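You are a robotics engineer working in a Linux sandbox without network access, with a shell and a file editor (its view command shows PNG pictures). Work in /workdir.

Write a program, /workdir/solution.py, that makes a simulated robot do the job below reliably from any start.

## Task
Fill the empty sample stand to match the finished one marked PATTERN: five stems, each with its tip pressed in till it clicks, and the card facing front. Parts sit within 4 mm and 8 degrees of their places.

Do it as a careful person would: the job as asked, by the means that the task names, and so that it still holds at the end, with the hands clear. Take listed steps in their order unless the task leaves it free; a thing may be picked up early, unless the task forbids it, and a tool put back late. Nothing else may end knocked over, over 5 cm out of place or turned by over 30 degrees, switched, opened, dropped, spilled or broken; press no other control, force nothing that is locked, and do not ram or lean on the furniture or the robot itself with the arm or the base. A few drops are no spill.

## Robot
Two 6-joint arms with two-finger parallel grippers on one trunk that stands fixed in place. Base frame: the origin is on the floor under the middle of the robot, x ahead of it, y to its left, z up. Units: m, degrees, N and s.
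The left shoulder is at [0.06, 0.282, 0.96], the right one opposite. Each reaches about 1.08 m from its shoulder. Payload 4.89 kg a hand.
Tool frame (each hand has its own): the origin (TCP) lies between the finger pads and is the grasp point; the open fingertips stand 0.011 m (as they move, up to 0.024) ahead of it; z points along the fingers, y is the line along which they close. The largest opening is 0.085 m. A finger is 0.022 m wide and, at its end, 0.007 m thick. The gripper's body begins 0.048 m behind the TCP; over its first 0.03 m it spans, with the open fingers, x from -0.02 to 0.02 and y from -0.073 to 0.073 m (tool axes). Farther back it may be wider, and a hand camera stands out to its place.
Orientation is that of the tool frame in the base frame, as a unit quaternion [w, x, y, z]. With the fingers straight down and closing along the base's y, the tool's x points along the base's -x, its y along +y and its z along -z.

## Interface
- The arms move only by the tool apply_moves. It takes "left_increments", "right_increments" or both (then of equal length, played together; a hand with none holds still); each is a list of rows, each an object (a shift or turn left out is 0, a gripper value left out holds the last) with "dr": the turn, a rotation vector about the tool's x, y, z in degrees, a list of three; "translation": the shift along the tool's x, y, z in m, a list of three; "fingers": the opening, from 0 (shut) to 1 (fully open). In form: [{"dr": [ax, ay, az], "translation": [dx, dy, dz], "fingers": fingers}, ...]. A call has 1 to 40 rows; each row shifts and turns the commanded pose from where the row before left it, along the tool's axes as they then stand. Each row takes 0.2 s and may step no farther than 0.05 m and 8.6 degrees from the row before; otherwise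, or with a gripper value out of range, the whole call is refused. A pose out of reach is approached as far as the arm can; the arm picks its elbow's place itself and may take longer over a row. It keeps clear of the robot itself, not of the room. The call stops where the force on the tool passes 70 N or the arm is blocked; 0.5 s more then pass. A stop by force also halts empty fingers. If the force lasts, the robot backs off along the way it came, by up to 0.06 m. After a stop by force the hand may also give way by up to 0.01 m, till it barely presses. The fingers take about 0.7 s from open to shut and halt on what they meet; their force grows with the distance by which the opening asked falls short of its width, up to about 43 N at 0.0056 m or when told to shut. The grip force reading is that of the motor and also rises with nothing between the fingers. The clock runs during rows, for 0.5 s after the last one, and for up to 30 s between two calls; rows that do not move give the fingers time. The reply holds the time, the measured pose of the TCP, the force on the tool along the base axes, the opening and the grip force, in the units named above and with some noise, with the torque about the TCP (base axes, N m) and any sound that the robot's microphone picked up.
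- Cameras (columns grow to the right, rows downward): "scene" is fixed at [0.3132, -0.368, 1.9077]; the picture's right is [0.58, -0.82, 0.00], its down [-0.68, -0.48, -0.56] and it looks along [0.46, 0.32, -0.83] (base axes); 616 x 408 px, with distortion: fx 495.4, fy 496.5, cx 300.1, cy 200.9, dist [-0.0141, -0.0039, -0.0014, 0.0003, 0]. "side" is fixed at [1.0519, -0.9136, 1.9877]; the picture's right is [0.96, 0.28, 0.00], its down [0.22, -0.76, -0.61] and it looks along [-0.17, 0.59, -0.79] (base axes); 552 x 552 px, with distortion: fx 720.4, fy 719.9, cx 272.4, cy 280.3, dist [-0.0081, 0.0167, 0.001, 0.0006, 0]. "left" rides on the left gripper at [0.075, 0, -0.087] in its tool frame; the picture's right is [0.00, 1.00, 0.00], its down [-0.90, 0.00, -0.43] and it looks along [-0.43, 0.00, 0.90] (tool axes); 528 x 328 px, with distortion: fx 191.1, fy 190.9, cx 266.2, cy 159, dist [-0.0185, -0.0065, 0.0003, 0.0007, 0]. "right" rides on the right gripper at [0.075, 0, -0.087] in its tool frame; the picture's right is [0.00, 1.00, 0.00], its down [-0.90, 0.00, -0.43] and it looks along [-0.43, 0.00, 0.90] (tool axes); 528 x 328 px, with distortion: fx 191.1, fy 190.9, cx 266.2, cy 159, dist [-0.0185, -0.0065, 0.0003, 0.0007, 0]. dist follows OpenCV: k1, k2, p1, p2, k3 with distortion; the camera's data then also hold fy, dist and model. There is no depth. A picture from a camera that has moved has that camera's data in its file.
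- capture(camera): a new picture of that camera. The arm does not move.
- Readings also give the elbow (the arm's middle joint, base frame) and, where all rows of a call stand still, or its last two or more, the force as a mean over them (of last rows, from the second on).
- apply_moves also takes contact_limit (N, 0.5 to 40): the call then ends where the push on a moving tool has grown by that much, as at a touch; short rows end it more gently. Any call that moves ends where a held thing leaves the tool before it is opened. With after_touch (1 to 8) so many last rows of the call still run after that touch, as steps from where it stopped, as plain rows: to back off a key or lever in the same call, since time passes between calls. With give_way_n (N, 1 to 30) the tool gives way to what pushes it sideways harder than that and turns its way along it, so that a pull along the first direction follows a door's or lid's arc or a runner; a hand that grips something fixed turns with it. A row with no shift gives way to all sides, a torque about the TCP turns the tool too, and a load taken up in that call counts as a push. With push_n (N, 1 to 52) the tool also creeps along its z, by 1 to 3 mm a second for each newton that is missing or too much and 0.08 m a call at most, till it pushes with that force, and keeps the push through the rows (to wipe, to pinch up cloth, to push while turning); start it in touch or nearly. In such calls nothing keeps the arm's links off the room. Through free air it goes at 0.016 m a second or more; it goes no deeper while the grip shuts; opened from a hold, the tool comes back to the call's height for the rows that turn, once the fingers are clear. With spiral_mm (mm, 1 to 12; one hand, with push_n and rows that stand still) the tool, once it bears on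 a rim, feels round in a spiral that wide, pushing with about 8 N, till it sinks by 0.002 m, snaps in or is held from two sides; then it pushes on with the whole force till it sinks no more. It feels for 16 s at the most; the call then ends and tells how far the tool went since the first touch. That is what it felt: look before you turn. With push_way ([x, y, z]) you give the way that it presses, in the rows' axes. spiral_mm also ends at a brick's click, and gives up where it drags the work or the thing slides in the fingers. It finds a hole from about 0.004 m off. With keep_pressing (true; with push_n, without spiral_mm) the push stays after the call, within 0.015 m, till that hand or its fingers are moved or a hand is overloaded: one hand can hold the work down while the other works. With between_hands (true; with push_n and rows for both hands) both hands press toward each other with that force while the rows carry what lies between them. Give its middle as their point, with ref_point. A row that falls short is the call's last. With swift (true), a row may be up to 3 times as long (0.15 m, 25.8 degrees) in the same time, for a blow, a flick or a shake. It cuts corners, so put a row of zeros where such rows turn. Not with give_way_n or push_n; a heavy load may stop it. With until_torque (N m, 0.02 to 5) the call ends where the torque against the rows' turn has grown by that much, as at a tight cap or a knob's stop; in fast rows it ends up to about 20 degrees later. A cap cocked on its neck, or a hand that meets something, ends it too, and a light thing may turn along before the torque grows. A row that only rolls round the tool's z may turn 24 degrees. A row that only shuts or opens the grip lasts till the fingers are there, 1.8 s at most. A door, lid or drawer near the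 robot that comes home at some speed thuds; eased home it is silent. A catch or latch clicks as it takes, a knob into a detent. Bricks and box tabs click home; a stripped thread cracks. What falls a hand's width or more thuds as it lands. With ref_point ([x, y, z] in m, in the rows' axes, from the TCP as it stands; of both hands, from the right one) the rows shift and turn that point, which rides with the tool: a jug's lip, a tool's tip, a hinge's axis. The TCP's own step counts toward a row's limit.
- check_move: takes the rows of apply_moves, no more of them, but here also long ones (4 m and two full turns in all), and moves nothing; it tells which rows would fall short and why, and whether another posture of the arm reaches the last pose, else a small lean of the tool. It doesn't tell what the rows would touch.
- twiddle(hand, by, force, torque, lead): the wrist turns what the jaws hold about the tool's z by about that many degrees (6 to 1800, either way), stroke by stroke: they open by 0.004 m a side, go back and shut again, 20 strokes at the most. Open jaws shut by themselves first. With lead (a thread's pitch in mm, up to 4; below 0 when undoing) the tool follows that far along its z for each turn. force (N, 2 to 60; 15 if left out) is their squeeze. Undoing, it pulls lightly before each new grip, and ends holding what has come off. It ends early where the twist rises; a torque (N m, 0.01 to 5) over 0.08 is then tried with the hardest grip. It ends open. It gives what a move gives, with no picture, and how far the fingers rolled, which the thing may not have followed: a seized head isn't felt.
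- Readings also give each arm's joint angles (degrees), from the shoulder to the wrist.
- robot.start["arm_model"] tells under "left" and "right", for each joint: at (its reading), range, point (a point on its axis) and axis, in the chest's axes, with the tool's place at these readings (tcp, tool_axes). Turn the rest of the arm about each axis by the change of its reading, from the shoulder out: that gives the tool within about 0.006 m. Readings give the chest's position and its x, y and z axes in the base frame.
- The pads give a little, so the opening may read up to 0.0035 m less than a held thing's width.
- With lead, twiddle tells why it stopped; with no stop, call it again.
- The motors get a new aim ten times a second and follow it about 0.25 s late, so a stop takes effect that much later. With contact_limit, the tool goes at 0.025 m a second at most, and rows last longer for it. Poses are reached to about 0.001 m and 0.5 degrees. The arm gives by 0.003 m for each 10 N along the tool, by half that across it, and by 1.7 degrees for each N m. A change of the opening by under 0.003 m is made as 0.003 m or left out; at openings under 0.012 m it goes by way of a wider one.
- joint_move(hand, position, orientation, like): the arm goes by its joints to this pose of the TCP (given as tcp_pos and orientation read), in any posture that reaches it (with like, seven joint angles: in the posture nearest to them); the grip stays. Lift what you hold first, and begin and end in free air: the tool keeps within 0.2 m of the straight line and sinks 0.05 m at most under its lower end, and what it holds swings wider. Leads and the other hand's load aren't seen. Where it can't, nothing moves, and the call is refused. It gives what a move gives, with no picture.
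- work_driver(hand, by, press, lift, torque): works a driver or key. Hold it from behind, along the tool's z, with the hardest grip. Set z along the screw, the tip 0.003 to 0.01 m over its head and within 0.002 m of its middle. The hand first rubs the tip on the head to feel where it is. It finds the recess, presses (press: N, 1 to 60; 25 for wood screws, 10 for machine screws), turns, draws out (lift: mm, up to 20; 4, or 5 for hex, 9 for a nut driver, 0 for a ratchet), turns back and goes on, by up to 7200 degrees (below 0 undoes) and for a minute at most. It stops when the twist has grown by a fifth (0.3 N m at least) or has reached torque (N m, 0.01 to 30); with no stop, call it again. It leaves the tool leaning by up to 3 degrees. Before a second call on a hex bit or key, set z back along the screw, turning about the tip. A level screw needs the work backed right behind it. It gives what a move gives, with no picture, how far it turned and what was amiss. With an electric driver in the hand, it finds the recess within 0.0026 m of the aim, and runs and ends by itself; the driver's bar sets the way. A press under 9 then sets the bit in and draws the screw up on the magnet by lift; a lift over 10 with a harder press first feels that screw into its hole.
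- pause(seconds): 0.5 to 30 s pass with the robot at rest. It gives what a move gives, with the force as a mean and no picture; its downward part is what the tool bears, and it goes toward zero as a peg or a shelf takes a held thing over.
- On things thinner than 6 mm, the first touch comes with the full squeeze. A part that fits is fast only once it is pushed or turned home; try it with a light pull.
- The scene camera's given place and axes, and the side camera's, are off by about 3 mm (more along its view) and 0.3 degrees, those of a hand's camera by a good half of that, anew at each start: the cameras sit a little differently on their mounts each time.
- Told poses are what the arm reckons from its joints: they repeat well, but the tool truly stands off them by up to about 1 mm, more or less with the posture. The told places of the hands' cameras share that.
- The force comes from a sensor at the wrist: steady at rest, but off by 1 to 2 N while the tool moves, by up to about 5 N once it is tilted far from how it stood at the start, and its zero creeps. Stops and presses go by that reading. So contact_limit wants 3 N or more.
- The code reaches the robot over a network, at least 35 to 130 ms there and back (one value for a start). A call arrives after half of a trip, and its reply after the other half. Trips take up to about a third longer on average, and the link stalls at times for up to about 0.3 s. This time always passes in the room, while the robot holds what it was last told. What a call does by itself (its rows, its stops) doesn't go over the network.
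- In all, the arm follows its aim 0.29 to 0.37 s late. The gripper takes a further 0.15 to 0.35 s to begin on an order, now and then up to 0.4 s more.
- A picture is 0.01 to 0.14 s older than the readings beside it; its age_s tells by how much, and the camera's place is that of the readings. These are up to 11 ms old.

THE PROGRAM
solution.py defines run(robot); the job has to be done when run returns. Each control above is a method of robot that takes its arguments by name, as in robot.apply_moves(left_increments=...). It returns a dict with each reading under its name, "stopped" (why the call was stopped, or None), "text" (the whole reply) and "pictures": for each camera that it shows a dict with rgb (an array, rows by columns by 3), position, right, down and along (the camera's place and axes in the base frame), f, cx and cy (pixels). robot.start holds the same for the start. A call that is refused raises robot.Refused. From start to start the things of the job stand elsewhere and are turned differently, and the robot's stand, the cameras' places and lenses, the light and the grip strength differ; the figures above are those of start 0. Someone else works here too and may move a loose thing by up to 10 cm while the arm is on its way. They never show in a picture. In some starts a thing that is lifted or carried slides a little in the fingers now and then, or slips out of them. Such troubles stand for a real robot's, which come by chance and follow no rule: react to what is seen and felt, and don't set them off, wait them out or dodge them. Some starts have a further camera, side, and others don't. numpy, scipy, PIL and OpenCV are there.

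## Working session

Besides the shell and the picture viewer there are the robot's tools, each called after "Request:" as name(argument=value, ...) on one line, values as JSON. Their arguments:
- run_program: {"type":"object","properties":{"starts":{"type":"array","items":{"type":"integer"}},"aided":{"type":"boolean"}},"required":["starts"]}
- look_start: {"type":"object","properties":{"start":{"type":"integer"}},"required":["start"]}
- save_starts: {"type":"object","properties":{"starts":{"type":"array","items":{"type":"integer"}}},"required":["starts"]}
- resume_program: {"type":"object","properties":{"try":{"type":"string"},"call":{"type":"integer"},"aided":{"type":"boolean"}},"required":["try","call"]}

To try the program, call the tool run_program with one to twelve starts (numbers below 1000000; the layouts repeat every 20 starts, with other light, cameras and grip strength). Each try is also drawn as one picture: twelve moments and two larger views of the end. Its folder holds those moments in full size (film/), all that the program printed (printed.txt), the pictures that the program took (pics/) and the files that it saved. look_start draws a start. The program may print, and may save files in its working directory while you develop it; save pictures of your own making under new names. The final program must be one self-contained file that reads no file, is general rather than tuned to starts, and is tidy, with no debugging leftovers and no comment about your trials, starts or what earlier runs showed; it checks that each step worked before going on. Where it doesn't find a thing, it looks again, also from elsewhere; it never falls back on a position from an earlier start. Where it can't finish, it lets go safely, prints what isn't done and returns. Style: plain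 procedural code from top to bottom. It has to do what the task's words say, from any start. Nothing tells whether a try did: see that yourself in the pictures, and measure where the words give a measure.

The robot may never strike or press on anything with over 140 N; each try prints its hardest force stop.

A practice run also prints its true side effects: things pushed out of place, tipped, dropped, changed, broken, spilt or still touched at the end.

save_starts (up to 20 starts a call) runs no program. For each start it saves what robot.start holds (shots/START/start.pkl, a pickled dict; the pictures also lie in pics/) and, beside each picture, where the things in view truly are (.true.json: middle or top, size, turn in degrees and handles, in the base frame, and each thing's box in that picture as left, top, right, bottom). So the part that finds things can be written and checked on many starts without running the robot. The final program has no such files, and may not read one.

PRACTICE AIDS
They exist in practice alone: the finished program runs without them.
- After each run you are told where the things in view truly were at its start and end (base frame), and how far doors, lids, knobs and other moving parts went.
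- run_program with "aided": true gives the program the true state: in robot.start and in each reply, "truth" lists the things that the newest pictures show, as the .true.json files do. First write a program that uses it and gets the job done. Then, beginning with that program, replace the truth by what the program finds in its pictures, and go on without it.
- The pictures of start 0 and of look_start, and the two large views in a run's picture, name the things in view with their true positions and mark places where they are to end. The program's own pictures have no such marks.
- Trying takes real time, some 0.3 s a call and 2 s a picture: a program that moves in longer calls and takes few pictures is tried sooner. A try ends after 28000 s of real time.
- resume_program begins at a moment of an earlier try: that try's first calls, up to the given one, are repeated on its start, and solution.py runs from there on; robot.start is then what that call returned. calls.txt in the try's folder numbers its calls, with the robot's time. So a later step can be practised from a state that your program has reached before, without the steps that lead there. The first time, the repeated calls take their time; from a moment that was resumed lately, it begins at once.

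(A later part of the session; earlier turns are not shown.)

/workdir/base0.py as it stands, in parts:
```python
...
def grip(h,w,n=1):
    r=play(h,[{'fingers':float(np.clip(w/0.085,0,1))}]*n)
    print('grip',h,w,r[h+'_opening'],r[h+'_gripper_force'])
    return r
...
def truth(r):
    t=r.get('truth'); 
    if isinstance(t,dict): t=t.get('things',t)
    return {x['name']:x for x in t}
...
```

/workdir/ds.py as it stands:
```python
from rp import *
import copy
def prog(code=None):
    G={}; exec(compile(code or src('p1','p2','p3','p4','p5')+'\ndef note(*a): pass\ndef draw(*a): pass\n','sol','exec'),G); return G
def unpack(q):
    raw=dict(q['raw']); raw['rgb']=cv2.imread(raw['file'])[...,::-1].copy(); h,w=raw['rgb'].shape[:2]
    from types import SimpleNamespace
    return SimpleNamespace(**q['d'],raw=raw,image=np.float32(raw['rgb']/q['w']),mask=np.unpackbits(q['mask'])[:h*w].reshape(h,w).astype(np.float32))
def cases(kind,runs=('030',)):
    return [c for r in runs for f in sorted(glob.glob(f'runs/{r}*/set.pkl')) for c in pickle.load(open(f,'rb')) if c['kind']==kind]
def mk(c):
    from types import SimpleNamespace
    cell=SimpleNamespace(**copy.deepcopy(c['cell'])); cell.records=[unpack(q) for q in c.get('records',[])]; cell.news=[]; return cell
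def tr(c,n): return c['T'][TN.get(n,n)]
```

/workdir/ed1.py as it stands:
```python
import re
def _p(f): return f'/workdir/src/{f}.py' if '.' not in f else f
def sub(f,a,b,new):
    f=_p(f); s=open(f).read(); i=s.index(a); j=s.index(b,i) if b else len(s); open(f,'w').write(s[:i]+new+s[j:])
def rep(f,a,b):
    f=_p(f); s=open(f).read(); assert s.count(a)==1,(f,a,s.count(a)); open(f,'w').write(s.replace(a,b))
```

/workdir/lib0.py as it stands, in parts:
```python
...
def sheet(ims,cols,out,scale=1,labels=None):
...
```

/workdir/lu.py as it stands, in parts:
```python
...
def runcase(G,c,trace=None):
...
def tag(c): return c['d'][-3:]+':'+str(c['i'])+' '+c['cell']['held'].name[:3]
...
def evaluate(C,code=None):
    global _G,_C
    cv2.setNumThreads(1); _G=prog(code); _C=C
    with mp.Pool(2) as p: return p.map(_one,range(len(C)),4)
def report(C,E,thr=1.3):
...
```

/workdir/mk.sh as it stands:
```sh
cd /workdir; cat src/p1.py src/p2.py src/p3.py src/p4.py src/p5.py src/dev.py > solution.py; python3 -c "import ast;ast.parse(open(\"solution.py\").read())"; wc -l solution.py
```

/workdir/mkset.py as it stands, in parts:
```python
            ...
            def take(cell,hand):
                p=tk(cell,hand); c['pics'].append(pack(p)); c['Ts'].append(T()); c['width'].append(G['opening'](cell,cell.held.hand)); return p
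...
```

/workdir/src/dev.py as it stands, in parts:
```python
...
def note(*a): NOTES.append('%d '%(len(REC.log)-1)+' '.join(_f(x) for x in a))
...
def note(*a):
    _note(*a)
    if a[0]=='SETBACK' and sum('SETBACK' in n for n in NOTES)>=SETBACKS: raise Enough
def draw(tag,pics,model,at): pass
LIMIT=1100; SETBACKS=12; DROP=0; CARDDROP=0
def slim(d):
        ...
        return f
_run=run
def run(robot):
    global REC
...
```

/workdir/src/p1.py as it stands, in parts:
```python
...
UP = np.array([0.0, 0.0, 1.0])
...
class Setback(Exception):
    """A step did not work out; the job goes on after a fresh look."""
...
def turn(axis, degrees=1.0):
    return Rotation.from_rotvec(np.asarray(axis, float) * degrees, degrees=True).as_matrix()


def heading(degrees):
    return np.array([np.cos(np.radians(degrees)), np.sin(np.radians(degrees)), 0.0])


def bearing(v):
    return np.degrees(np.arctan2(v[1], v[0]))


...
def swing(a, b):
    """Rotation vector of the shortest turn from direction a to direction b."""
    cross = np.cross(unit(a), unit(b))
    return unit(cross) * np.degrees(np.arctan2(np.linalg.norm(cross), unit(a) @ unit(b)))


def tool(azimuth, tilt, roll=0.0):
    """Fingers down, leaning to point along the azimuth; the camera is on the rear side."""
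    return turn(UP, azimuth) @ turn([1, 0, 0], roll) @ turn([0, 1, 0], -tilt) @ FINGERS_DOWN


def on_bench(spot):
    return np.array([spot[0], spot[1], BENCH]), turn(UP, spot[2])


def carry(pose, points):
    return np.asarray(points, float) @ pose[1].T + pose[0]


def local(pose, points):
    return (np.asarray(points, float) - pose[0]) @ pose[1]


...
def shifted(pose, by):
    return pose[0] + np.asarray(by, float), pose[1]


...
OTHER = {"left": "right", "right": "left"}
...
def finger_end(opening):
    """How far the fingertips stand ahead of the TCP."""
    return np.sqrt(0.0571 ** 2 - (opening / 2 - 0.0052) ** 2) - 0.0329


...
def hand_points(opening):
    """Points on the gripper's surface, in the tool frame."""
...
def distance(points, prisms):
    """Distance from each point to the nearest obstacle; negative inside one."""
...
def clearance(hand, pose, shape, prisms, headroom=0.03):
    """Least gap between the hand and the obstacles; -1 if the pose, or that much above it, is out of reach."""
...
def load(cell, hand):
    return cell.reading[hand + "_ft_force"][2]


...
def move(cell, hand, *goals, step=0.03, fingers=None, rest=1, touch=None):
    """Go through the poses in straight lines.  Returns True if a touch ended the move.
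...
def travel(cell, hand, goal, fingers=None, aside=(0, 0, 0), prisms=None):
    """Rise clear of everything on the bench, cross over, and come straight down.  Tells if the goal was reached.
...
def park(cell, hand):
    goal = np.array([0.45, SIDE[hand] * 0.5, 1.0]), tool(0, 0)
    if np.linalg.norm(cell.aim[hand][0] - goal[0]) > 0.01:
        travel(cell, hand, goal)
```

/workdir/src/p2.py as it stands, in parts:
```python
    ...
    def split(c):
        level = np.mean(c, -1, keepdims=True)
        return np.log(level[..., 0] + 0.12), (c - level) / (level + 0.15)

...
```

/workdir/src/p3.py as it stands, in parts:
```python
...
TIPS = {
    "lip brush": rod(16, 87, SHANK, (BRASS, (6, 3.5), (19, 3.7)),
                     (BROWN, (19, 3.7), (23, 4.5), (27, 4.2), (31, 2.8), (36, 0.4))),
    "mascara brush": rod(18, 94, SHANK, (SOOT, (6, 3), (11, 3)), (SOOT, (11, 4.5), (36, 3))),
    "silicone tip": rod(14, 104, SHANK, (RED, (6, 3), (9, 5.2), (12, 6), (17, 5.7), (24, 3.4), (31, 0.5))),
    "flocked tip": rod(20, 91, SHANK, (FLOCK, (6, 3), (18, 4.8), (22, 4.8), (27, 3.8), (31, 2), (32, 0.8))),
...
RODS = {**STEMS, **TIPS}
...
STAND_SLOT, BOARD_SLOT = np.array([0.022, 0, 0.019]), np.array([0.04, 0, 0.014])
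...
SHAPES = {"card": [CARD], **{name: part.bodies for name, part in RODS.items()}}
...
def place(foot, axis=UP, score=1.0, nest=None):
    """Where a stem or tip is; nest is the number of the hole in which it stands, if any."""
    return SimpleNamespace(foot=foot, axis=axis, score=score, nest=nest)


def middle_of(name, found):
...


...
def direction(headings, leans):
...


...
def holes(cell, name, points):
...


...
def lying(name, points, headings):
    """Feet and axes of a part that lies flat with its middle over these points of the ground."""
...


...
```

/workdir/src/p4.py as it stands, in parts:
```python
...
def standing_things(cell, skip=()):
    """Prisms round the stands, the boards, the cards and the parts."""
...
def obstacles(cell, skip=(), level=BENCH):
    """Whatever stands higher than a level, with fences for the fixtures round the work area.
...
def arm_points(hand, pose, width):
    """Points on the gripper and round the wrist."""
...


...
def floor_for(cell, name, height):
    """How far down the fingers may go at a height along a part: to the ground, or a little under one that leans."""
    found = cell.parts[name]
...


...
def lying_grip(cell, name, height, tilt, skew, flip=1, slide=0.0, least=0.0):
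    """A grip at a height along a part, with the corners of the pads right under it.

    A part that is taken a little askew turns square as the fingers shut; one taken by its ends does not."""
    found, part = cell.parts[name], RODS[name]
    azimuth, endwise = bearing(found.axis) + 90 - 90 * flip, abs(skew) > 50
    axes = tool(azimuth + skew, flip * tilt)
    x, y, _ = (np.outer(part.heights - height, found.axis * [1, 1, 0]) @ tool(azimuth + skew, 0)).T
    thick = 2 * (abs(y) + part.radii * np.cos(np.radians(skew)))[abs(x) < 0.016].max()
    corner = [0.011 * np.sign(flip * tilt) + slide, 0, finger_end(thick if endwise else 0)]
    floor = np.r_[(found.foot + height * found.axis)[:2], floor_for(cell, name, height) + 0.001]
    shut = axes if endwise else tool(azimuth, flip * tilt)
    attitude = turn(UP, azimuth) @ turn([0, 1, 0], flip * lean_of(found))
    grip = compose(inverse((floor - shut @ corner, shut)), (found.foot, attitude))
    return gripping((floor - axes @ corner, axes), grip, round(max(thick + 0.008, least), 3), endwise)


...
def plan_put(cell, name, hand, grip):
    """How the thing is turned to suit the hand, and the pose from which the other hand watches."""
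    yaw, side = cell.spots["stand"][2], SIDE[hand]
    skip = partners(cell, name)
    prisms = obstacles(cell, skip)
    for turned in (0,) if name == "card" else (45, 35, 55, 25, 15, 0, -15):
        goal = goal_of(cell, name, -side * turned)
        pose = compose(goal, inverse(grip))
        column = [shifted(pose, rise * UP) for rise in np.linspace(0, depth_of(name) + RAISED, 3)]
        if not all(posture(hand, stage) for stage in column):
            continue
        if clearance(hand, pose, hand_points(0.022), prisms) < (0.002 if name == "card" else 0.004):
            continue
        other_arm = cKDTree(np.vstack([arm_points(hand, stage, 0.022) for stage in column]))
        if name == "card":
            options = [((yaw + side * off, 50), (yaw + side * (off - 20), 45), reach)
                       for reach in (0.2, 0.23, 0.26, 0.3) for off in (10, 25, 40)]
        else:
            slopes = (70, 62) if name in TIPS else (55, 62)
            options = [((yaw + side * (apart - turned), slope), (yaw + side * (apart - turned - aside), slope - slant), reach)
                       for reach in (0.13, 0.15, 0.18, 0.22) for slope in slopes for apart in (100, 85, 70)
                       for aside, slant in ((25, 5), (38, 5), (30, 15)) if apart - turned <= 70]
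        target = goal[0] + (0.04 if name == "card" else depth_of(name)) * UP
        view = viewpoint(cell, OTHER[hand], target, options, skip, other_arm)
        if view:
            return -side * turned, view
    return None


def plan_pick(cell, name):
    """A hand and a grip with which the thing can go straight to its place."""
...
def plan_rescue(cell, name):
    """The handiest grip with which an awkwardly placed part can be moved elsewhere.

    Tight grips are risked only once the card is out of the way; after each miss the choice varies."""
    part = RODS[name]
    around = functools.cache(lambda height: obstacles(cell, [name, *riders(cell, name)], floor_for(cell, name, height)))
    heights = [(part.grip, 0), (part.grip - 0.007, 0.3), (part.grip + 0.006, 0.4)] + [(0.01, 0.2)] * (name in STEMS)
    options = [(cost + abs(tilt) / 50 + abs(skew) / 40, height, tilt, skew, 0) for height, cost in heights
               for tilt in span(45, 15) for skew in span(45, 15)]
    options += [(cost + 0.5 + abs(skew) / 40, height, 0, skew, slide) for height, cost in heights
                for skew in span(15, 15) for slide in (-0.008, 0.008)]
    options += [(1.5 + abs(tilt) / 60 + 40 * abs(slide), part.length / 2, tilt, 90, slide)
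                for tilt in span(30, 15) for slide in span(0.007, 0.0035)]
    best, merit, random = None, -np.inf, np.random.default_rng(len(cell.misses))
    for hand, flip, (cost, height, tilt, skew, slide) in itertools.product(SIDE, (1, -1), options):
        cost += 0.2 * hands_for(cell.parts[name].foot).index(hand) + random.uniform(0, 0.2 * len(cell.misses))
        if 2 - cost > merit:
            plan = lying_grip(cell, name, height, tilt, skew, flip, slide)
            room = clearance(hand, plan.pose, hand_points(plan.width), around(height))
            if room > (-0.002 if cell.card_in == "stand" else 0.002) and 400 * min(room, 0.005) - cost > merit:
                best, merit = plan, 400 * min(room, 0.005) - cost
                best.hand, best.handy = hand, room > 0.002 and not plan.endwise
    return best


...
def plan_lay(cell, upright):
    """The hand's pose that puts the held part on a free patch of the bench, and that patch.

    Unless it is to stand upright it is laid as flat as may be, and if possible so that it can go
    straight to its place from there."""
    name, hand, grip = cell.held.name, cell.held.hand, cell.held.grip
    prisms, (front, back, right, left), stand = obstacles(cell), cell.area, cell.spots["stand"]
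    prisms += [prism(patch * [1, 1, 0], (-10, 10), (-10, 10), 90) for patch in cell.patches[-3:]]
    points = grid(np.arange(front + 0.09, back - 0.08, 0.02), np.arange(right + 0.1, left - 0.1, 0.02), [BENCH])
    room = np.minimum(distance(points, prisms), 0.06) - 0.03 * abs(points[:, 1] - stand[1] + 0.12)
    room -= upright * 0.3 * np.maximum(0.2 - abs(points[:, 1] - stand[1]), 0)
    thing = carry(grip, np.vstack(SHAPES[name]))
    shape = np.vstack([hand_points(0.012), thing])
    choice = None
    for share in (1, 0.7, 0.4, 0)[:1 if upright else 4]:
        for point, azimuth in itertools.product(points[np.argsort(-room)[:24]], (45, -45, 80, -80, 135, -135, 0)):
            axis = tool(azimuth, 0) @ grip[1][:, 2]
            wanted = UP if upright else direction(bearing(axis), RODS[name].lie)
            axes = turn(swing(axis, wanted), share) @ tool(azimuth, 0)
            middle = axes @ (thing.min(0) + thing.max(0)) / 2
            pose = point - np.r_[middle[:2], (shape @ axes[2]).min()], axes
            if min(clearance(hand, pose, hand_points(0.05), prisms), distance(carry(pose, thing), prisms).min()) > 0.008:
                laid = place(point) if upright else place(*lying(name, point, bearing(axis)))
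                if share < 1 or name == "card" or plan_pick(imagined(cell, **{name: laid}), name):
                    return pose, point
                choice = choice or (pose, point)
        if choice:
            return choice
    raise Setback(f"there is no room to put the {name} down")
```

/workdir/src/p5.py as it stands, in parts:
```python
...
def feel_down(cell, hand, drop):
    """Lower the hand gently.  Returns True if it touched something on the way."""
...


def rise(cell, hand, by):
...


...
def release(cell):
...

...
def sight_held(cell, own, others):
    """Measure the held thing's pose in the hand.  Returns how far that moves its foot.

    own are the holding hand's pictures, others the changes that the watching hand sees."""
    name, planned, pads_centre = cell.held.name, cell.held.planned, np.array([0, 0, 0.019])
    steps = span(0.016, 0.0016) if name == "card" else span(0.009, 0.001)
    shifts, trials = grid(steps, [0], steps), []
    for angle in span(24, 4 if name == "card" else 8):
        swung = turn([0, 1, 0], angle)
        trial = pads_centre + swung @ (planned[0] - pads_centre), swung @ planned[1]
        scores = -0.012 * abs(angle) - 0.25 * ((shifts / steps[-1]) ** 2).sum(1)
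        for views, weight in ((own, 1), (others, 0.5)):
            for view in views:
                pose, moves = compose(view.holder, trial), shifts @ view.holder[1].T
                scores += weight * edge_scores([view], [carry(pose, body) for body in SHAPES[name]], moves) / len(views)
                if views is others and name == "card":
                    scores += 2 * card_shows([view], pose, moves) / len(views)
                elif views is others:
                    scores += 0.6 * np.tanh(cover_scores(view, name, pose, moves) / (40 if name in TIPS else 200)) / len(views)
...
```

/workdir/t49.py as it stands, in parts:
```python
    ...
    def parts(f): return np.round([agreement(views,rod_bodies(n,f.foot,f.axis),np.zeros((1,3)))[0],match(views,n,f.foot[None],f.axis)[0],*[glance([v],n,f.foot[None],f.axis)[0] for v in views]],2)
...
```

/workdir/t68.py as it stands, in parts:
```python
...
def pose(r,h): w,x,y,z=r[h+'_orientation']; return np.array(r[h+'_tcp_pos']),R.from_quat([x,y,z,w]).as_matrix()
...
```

```bash
cd /workdir; export OMP_NUM_THREADS=1 OPENBLAS_NUM_THREADS=1; (python3 mkset.py 039 038 037 > mk.log 2>&1 &) ; cat > e.py <<'E'
from ed1 import *
rep('p4','''    options += [(1.5 + abs(tilt) / 60 + 40 * abs(slide), part.length / 2, tilt, 90, slide)
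                for tilt in span(30, 15) for slide in span(0.007, 0.0035)]
''','''    options += [(1.5 + abs(skew) / 100 + 40 * abs(slide), part.length / 2, 0, 90 + skew, slide)
                for skew in span(30, 10) for slide in span(0.0075, 0.0025)]
    options += [(2 + abs(tilt) / 60 + abs(skew) / 100, part.length / 2, tilt, 90 + skew, 0.003)
                for skew in span(15, 15) for tilt in (-30, -15, 15, 30)]
''')
rep('p4','''    corner = [0.011 * np.sign(flip * tilt) + slide, 0, finger_end(thick if endwise else 0)]''',
'''    corner = [np.sign(flip * tilt) * (0.011 - slide) if tilt else slide, 0, finger_end(thick if endwise else 0)]''')
rep('p4','''        other_arm = cKDTree(np.vstack([arm_points(hand, stage, 0.022) for stage in column]))''',
'''        thing = carry(grip, np.vstack(SHAPES[name]))
        other_arm = cKDTree(np.vstack([np.r_[arm_points(hand, stage, 0.022), carry(stage, thing)] for stage in column]))''')
rep('p5','''    for angle in span(24, 4 if name == "card" else 8):''','''    for angle in span(40, 4) if name == "card" else span(24, 8):''')
rep('p5','''scores = -0.012 * abs(angle) - 0.25''','''scores = -0.012 * min(abs(angle), 24) - 0.25''')
E
python3 e.py; sh mk.sh; sed -n '/^def lying_grip/,/^def card_grips/p' src/p4.py
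```

```text
2155 solution.py
def lying_grip(cell, name, height, tilt, skew, flip=1, slide=0.0, least=0.0):
    """A grip at a height along a part, with the corners of the pads right under it.

    A part that is taken a little askew turns square as the fingers shut; one taken by its ends does not."""
    found, part = cell.parts[name], RODS[name]
    azimuth, endwise = bearing(found.axis) + 90 - 90 * flip, abs(skew) > 50
    axes = tool(azimuth + skew, flip * tilt)
    x, y, _ = (np.outer(part.heights - height, found.axis * [1, 1, 0]) @ tool(azimuth + skew, 0)).T
    thick = 2 * (abs(y) + part.radii * np.cos(np.radians(skew)))[abs(x) < 0.016].max()
    corner = [np.sign(flip * tilt) * (0.011 - slide) if tilt else slide, 0, finger_end(thick if endwise else 0)]
    floor = np.r_[(found.foot + height * found.axis)[:2], floor_for(cell, name, height) + 0.001]
    shut = axes if endwise else tool(azimuth, flip * tilt)
    attitude = turn(UP, azimuth) @ turn([0, 1, 0], flip * lean_of(found))
    grip = compose(inverse((floor - shut @ corner, shut)), (found.foot, attitude))
    return gripping((floor - axes @ corner, axes), grip, round(max(thick + 0.008, least), 3), endwise)


def card_grips(cell, hand):
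```

```bash
cd /workdir; export OMP_NUM_THREADS=1 OPENBLAS_NUM_THREADS=1; python3 - <<'E'
from ed1 import *
rep('p4','part.radii * np.cos(np.radians(skew)))[abs(x)','part.radii * abs(np.cos(np.radians(skew))))[abs(x)')
E
sh mk.sh; cat > t92.py <<'E'
# availability of grips for a part lying against a wall of the stand
from ds import *
import time
G=prog(open(sys.argv[1]).read().split('# ================= dev')[0]+'\ndef note(*a): pass\n' if len(sys.argv)>1 and sys.argv[1]!='-' else None); rng=np.random.default_rng(1); globals().update({k:v for k,v in G.items() if k not in('draw','np')})
C=[c for c in cases('lineup',('034',)) if c['cell']['held'].name=='card'][:8]
res={}
for t in range(int(sys.argv[2]) if len(sys.argv)>2 else 60):
    cell=mk(C[t%len(C)]); cell.held=None; cell.card_in='tip board'; cell.card_to='stand'
    name=list(TIPS)[rng.integers(5)]; cell.pressed.discard(name); cell.parts.pop(name,None); P=RODS[name]
    wall=['front','front','front','end','rear'][t%5]; gap=rng.choice([0,0,0.004]); a=rng.uniform(0,360); st=cell.spots['stand']; pose=on_bench(st)
    if rng.random()<.6: a=rng.choice([90,270])+rng.normal()*20+90*(wall=='end')
    ax=heading(a); n={'front':[-1,0,0],'rear':[1,0,0],'end':[0,rng.choice([-1,1]),0]}[wall]; n=np.array(n,float)
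    ext=max(-(P.heights-P.length/2)*(ax@n)+P.radii*np.sqrt(1-(ax@n)**2))
    p=n*([0.035,0.11,0]+ext+gap)+(np.array([0,rng.uniform(-.11,.11),0]) if wall!='end' else np.array([rng.uniform(-.03,.03),0,0]))
    found=place(*lying(name,carry(pose,p),a+st[2])); cell.parts[name]=found
    if distance(middle_of(name,found)[None],standing_things(cell,[name]))[0]<0.002: continue
    t0=time.time(); o='pick' if plan_pick(cell,name) else None
    if not o:
        for card in('tip board','stand'):
            cell.card_in=card; pl=plan_rescue(cell,name)
            if pl:
                room=clearance(pl.hand,pl.pose,hand_points(pl.width),obstacles(cell,[name],floor_for(cell,name,P.grip)))
                o=('end' if pl.endwise else 'skew')+(' tight' if card=='stand' else ''); break
    res.setdefault(wall,[]).append(o)
    print(wall,name[:4],'gap',gap,'ang %d'%(a%180),o,'room %.1f tilt %.0f w %.0f'%(room*1000,np.degrees(np.arccos(-pl.pose[1][2,2])),pl.width*1000) if o not in('pick',None) else '','%.1fs'%(time.time()-t0))
import collections
for k,v in res.items(): print(k,collections.Counter(v))
E
python3 t92.py - 50; cat mk.log
```

```text
2155 solution.py
front sili gap 0.0 ang 108 end tight room 1.3 tilt 0 w 36 5.6s
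front masc gap 0.004 ang 90 end room 4.7 tilt 0 w 43 2.8s
front stee gap 0.0 ang 90 end tight room 1.9 tilt nan w 32 6.4s
end stee gap 0.0 ang 94 skew room 4.8 tilt 0 w 23 1.1s
rear masc gap 0.0 ang 166 skew room 5.7 tilt 0 w 17 0.6s
front stee gap 0.0 ang 57 end room 5.1 tilt 0 w 31 2.7s
front sili gap 0.0 ang 99 end room 2.2 tilt nan w 37 2.8s
front sili gap 0.0 ang 92 end tight room 1.3 tilt 0 w 38 6.3s
end masc gap 0.0 ang 93 skew room 4.9 tilt 0 w 17 0.4s
rear sili gap 0.004 ang 53 end room 5.0 tilt nan w 34 2.3s
front floc gap 0.004 ang 68 end room 4.9 tilt 0 w 38 2.9s
front lip  gap 0.0 ang 130 skew room 3.4 tilt 0 w 42 2.5s
front floc gap 0.0 ang 2 skew room 5.8 tilt 0 w 18 0.3s
end floc gap 0.004 ang 77 skew tight room -2.0 tilt 0 w 28 3.7s
rear stee gap 0.004 ang 73 None  4.0s
front stee gap 0.0 ang 62 end room 2.2 tilt nan w 31 3.3s
front stee gap 0.0 ang 88 end tight room 1.8 tilt 0 w 32 6.0s
front stee gap 0.004 ang 22 skew room 6.2 tilt 0 w 23 1.4s
end lip  gap 0.004 ang 5 end tight room 1.1 tilt 0 w 42 6.4s
rear lip  gap 0.0 ang 38 skew tight room 0.0 tilt 15 w 28 2.0s
front lip  gap 0.004 ang 87 end room 3.2 tilt 0 w 42 3.4s
front masc gap 0.0 ang 125 end room 6.1 tilt 0 w 42 2.8s
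front masc gap 0.0 ang 92 end tight room -0.0 tilt nan w 43 4.6s
end floc gap 0.0 ang 151 end room 2.0 tilt 0 w 36 2.8s
rear masc gap 0.0 ang 122 None  2.6s
front masc gap 0.0 ang 101 end tight room 1.0 tilt 0 w 44 6.5s
front masc gap 0.004 ang 169 skew room 6.4 tilt 0 w 17 0.2s
front floc gap 0.004 ang 34 skew room 7.0 tilt 0 w 28 0.6s
end floc gap 0.0 ang 178 end tight room 0.0 tilt 0 w 38 5.6s
rear sili gap 0.004 ang 95 end room 2.2 tilt 0 w 37 2.1s
front stee gap 0.004 ang 132 skew room 5.7 tilt 0 w 37 0.9s
front lip  gap 0.004 ang 47 skew room 5.2 tilt 0 w 36 1.1s
front floc gap 0.0 ang 104 end room 2.6 tilt 0 w 38 2.2s
end masc gap 0.004 ang 129 skew room 5.1 tilt 0 w 22 0.6s
rear masc gap 0.0 ang 106 end tight room 0.1 tilt 0 w 43 6.3s
front sili gap 0.004 ang 93 end room 4.8 tilt 0 w 38 2.2s
front sili gap 0.004 ang 94 end room 4.1 tilt 0 w 38 3.0s
front floc gap 0.004 ang 130 skew room 4.2 tilt nan w 37 1.6s
end lip  gap 0.0 ang 147 skew tight room -1.3 tilt 15 w 36 4.2s
rear lip  gap 0.0 ang 104 end tight room -1.9 tilt 0 w 42 6.3s
front stee gap 0.0 ang 103 end tight room -1.0 tilt 0 w 33 5.1s
front sili gap 0.0 ang 100 end room 2.3 tilt 0 w 37 2.7s
front sili gap 0.0 ang 67 end tight room 1.4 tilt 0 w 36 6.0s
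end sili gap 0.0 ang 174 end tight room 1.0 tilt 0 w 37 4.4s
rear floc gap 0.0 ang 64 end tight room 0.1 tilt 0 w 36 4.6s
front sili gap 0.004 ang 163 skew room 5.2 tilt 0 w 20 0.1s
front floc gap 0.004 ang 105 end room 4.1 tilt 0 w 39 2.5s
front stee gap 0.0 ang 57 end room 3.2 tilt 0 w 31 3.3s
end sili gap 0.0 ang 6 None  3.9s
rear masc gap 0.0 ang 80 end tight room 0.4 tilt 0 w 44 5.8s
front Counter({'end': 13, 'skew': 9, 'end tight': 8})
end Counter({'skew': 3, 'end tight': 3, 'skew tight': 2, 'end': 1, None: 1})
rear Counter({'end tight': 4, 'end': 2, None: 2, 'skew': 1, 'skew tight': 1})
runs/039_start269 33
runs/039_start268 44/workdir/t92.py:25: RuntimeWarning: invalid value encountered in arccos
  print(wall,name[:4],'gap',gap,'ang %d'%(a%180),o,'room %.1f tilt %.0f w %.0f'%(room*1000,np.degrees(np.arccos(-pl.pose[1][2,2])),pl.width*1000) if o not in('pick',None) else '','%.1fs'%(time.time()-t0))
```

```bash
cd /workdir; export OMP_NUM_THREADS=1 OPENBLAS_NUM_THREADS=1; cat > e.py <<'E'
from ed1 import *
rep('p4','''    Tight grips are risked only once the card is out of the way; after each miss the choice varies."""
    part = RODS[name]
''','''    Tight grips are not risked near the card while it waits in its board; after each miss the choice varies."""
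    part = RODS[name]
    near_card = np.hypot(*(cell.parts[name].foot - holes(cell, "tip board", BOARD_SLOT))[:2]) < 0.15
    least = 0.002 if near_card and cell.card_in == "tip board" else -0.002
''')
rep('p4','''            if room > (-0.002 if cell.card_in == "stand" else 0.002) and 400''','''            if room > least and 400''')
rep('dev','''_run=run
''','''WALL=0; WALLED=[]; _put=put
def put(cell):
    name,hand=cell.held.name,cell.held.hand
    if not WALL or name=='card' or name in WALLED or REC.rng.random()>(WALL if name in TIPS else WALL/4): return _put(cell)
    WALLED.append(name); rng=REC.rng; st=on_bench(cell.spots['stand']); prisms=obstacles(cell); grip=cell.held.grip
    thing=carry(grip,np.vstack(SHAPES[name])); shape=np.vstack([hand_points(0.012),thing])
    for k in range(400):
        point=carry(st,[-0.035-RODS[name].length/2-0.008,rng.uniform(-.1,.1),0]); az=rng.uniform(-180,180)
        axis=tool(az,0)@grip[1][:,2]; axes=turn(swing(axis,direction(bearing(axis),RODS[name].lie)))@tool(az,0)
        middle=axes@(thing.min(0)+thing.max(0))/2; pose=point-np.r_[middle[:2],(shape@axes[2]).min()],axes
        if abs(np.sin(np.radians(bearing(axis)-cell.spots['stand'][2])))>0.7 and min(clearance(hand,pose,hand_points(0.03),prisms),distance(carry(pose,thing),prisms).min())>0.006: break
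    else: return _put(cell)
    park(cell,OTHER[hand]); travel(cell,hand,shifted(pose,0.03*UP),prisms=prisms); feel_down(cell,hand,0.028); release(cell); rise(cell,hand,0.03)
    if not travel(cell,hand,(point+0.1*UP,tool(cell.spots['stand'][2],0)),0.008): raise Setback('WALL no reach')
    take(cell,hand)
    t=[v for k,v in REC.truth.items() if k.split()[0]==name.split()[0] and ('sample' in k or name in TIPS) and name!='flocked tip' or k=='large '+name][0]; c=local(st,t['centre'])
    a=(carry(st,[c[0]-0.032,c[1]+rng.uniform(-.008,.008),0.0262]),tool(cell.spots['stand'][2],0))
    if clearance(hand,a,hand_points(0.008),prisms)>0.002:
        travel(cell,hand,a); b=local(st,a[0]); b[0]=-0.035-0.011-2*RODS[name].radii.max()-0.001
        move(cell,hand,(carry(st,b),a[1]),step=0.003,touch=3); move(cell,hand,shifted(cell.aim[hand],-0.004*st[1][:,0])); rise(cell,hand,0.03)
    raise Setback('WALL '+name)
_run=run
''')
rep('dev','LIMIT=1100; SETBACKS=12;','LIMIT=1400; SETBACKS=16;')
rep('dev','WALL=0;','WALL=1;')
E
python3 e.py; sh mk.sh; cat mk.log; free -m
```

```text
2178 solution.py
runs/039_start269 33
runs/039_start268 44
               total        used        free      shared  buff/cache   available
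Mem:            3984        2820         832          13         582        1164
Swap:              0           0           0
```

```bash
cd /workdir; sleep 540; cat mk.log; free -m
```

```text
runs/039_start269 33
runs/039_start268 44
runs/039_start270 51
runs/039_start271 33
runs/038_start258 35
runs/038_start259 30
runs/038_start261 33
runs/038_start260 39
runs/038_start262 27
runs/038_start263 29
runs/038_start264 39
runs/038_start265 25
runs/038_start266 24
runs/037_start248 35
runs/038_start267 97
runs/037_start249 36
runs/037_start251 27
runs/037_start250 31
runs/037_start252 30
runs/037_start253 31
runs/037_start254 28
runs/037_start255 25
               total        used        free      shared  buff/cache   available
Mem:            3984         746        2462          13        1027        3238
Swap:              0           0           0
```

```bash
cd /workdir; export OMP_NUM_THREADS=1 OPENBLAS_NUM_THREADS=1; sleep 45; cat > t93.py <<'E'
from lu import *
C=[c for c in cases('lineup',('034','035','036','037','038','039')) if c['cell']['held'].name=='card' and c['cell'].get('card_to','stand')=='stand' and len(c['pics'])>=6]
pickle.dump(C,open('cards.pkl','wb')); print(len(C))
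E=evaluate(C); report(C,E,1.5)
E
python3 t93.py
```

```text
47
211:430 car left err [-0.1 -4.8] held [-0.3 -5.5  0.1] goal [-0.2 -0.7] plan [-0.5 -0.4  1.2] reg [0.7 0.6 0. ] 6 
213:411 car right err [-0.9  1.8] held [ 0.3  2.  -0.2] goal [1.2 0.2] plan [0.5 1.7 0.5] reg [-1.3 -0.5 -2.1] 10 
244:364 car right err [1.  1.3] held [-0.2  0.1 -0.1] goal [-1.2 -1.2] plan [-0.   0.8 -0.7] reg [ 0.6  0.1 -0. ] 6 
245:585 car right err [-0.2  1.2] held [-0.9  2.1 -4.4] goal [-0.6  0.9] plan [-0.   1.9 -0.2] reg [-1.  -1.6 -0.2] 6 
248:379 car right err [-1.6  0. ] held [-2.6  0.6  0.3] goal [-1.   0.6] plan [-1.6 -0.2  0.2] reg [ 1.2 -0.1 -1. ] 6 
257:416 car right err [4.  1.5] held [ 0.8  0.5 -2.3] goal [-3.2 -0.9] plan [ 1.1  0.6 -0.2] reg [ 1.7  0.6 -0.4] 6 
259:349 car right err [-1.1  1.1] held [-1.   0.9 -2. ] goal [ 0.1 -0.2] plan [-0.2 -0.4 -0.8] reg [ 1.7 -1.1 -0.5] 6 
260:501 car right err [-0.8  2.2] held [-0.4  0.9  1.6] goal [ 0.4 -1.3] plan [ 0.6 -1.7  0.2] reg [ 0.5 -1.4 -2.9] 6 
260:528 car right err [-0.9  2.8] held [-0.3  1.2  1.7] goal [ 0.6 -1.6] plan [ 0.7 -1.3 -0. ] reg [ 0.3 -1.2 -3. ] 6 
268:396 car right err [-0.4  8.6] held [-3.5  8.5 -3.4] goal [-3.1 -0.1] plan [ -3.9 -11.5 -12.7] reg [-0.3 -0.4 -1.3] 6 
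269:382 car right err [0.4 0.9] held [-0.5 -0.1 -6.2] goal [-0.9 -1.1] plan [-0.4 -1.1 -0.4] reg [ 0.1  0.6 -1.3] 6 
269:409 car right err [0.1 0.4] held [-0.9 -0.6 -6.2] goal [-0.9 -1. ] plan [-0.8 -1.  -0.5] reg [ 0.   0.9 -1.2] 6 
271:397 car left err [ 0.3 -2.7] held [-0.9 -2.1 -0.7] goal [-1.1  0.6] plan [-0.7  3.3 -0.7] reg [ 1.7 -0.5  1.2] 8 
271:427 car left err [ 0.5 -4.2] held [-0.3 -3.1 -1. ] goal [-0.8  1.1] plan [-0.3  2.9 -1.1] reg [ 1.6 -1.   1.1] 6 
card            47 rms [0.74 1.21 1.24 0.93 1.83 1.21 0.98 0.94] mean [-0.2  0.3 -0.3 -0.   0.3 -0.  -0.2  0. ]
```

```bash
cd /workdir; export OMP_NUM_THREADS=1 OPENBLAS_NUM_THREADS=1; cat > cv.py <<'E'
from lu import *
def view(tags,code=None):
    C=pickle.load(open('cards.pkl','rb')); G=prog(code); ims=[];lab=[]
    for c in C:
        if tag(c).split()[0] not in tags: continue
        st=runcase(G,c); cell=st['cell']; k=st['i']-2; P=st['P']
        print(tag(c)); [print('   ',*[np.round(x,2) if not isinstance(x,str) else x for x in n]) for n in st['notes']]
        es=G['compose'](P[k].pose,cell.held.grip)
        for p in (P[k],P[k+1]):
            im=cv2.resize(p.raw['rgb'],None,fx=2,fy=2,interpolation=cv2.INTER_CUBIC)
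            im=draw(G,p,[G['carry'](es,b) for b in G['SHAPES']['card']],im,(255,0,0),2)
            ims.append(im[::-1,::-1][:,130:930]); lab.append(tag(c))
    sheet(ims,2,'v/a.png',1,lab)
if __name__=='__main__': view(sys.argv[1:])
E
python3 cv.py 271:427 269:382
```

```text
269:382 car
    goal card 0.75 0.96 [ 0.27 -0.18 -0.67] [-0.06  0.03 -0.12] [ 0.06  0.61 -1.28]
    held card 2.13 0 0.82 [ 0.    1.84 -1.18] [ 0.08  0.01 -0.04]
    held card 1.93 0 0.89 [-0.07  0.27 -6.05] [-0.45  0.03 -0.05]
    held card 1.92 0 0.82 [-0.16  0.69 -5.77] [-0.28  0.06 -0.04]
271:427 car
    goal card 0.58 0.9 [-1.31  1.25 -0.88] [-0.1  -0.09  0.2 ] [ 1.62 -1.02  1.07]
    held card 1.46 0 0.62 [ 0.66 -3.31  1.85] [-0.1  -0.31  0.11]
    held card 1.71 0 0.53 [ 0.12 -5.77  0.08] [ 0.06 -0.22  0.08]
    held card 1.71 0 0.54 [ 0.17 -5.95  0.09] [ 0.02 -0.28  0.07]
```

View /workdir/v/a.png

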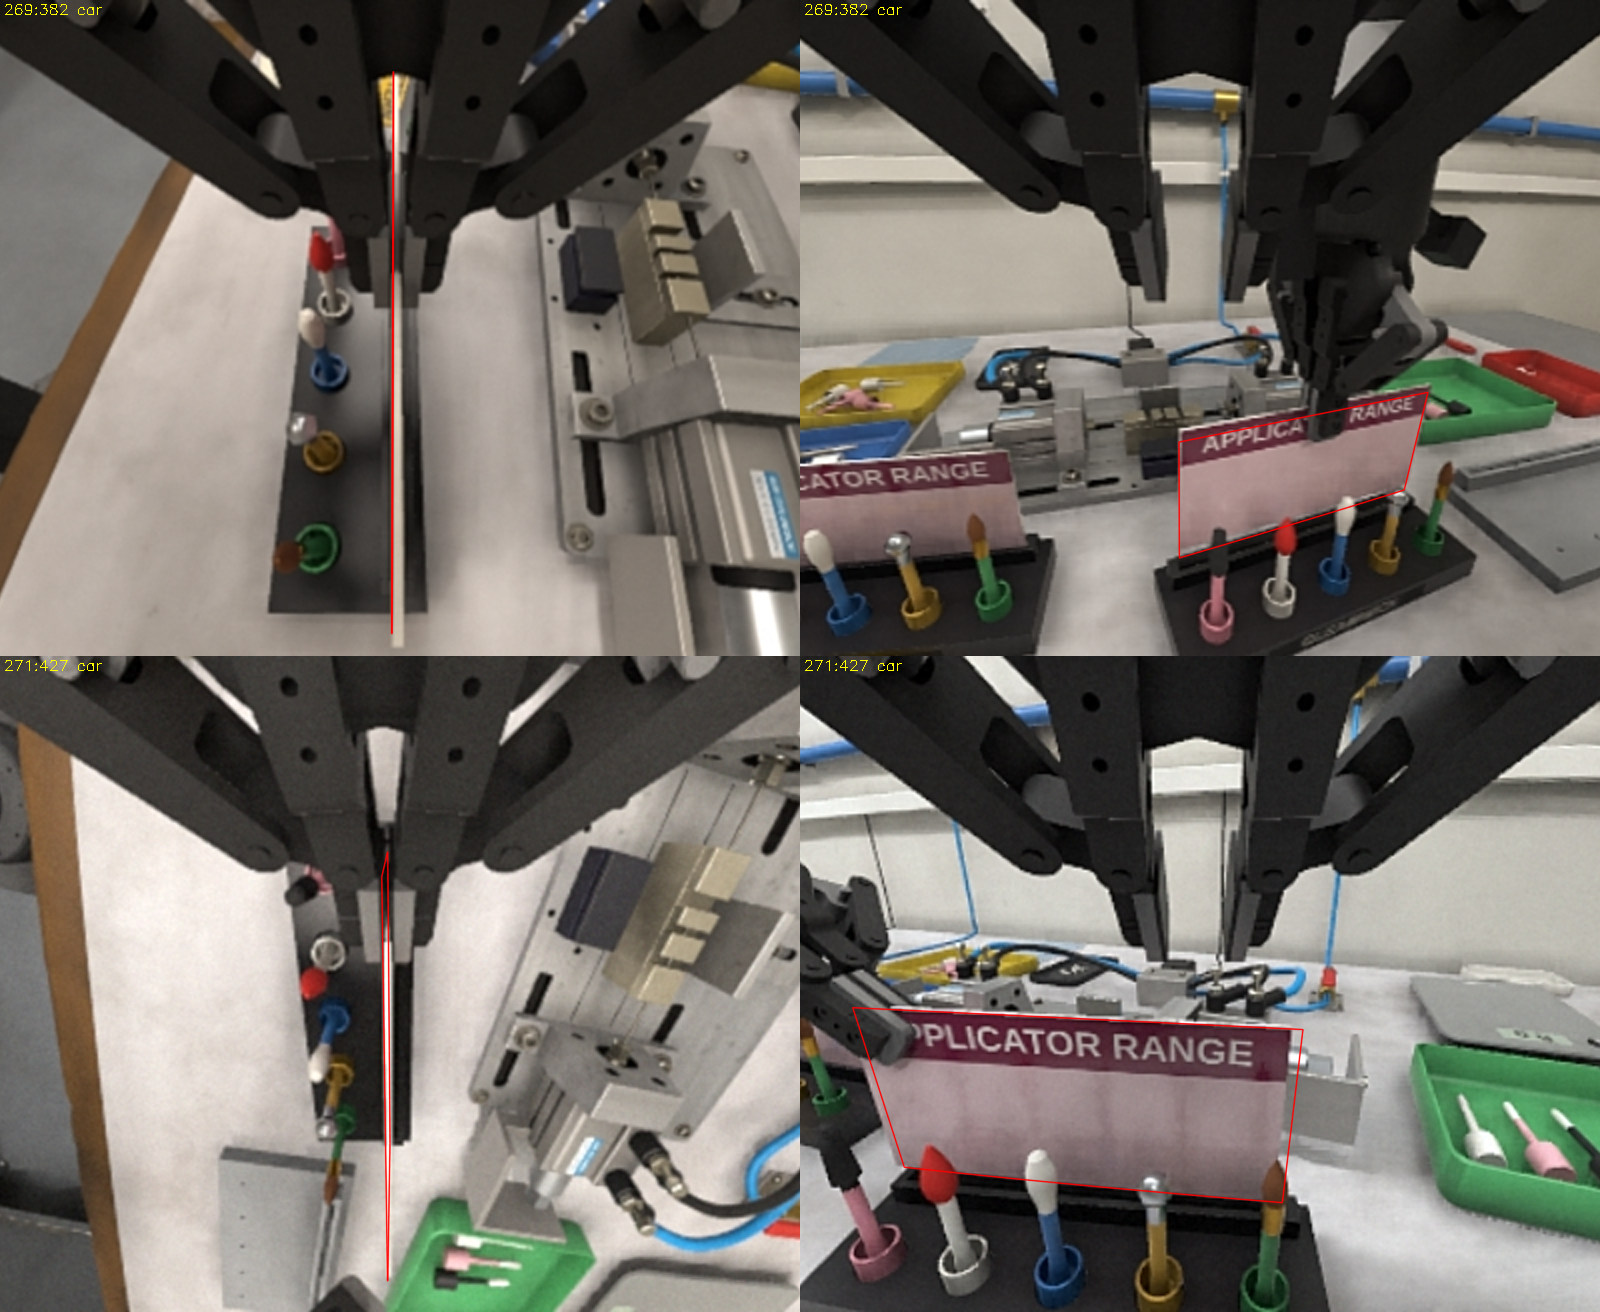

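```bash
cd /workdir; export OMP_NUM_THREADS=1 OPENBLAS_NUM_THREADS=1; cat > t94.py <<'E'
from lu import *
C=pickle.load(open('cards.pkl','rb')); G=prog(); ims=[]
for c in C:
    if tag(c).split()[0] not in('271:427','211:430','260:528','248:379'): continue
    st=runcase(G,c); P=st['P']; k=st['i']-2; cell=st['cell']; t=c['Ts'][k]['header card']; es=G['compose'](P[k].pose,cell.held.grip)
    pose=(np.array(t['centre'])-0.044*es[1][:,2],es[1]); ys,zs=np.meshgrid(np.arange(105,-105,-0.25),np.arange(96,-8,-0.25))
    pts=G['carry'](pose,np.dstack([-np.ones_like(ys),ys,zs])/1000); px=G['project'](P[k+1],pts).astype(np.float32)
    im=cv2.remap(P[k+1].raw['rgb'],px[...,0],px[...,1],cv2.INTER_CUBIC)
    for y in range(-100,101,5): im[:6 if y%10 else 12,int((105-y)*4)]=(255,0,0); im[-(6 if y%10 else 12):,int((105-y)*4)]=(255,0,0)
    for z in range(0,96,4): im[int((96-z)*4),:6 if z%8 else 12]=(255,0,0); im[int((96-z)*4),-(6 if z%8 else 12):]=(255,0,0)
    ims.append(im)
sheet(ims,2,'v/a.png',1,['']*4)
E
python3 t94.py
```

```text
(no output)
```

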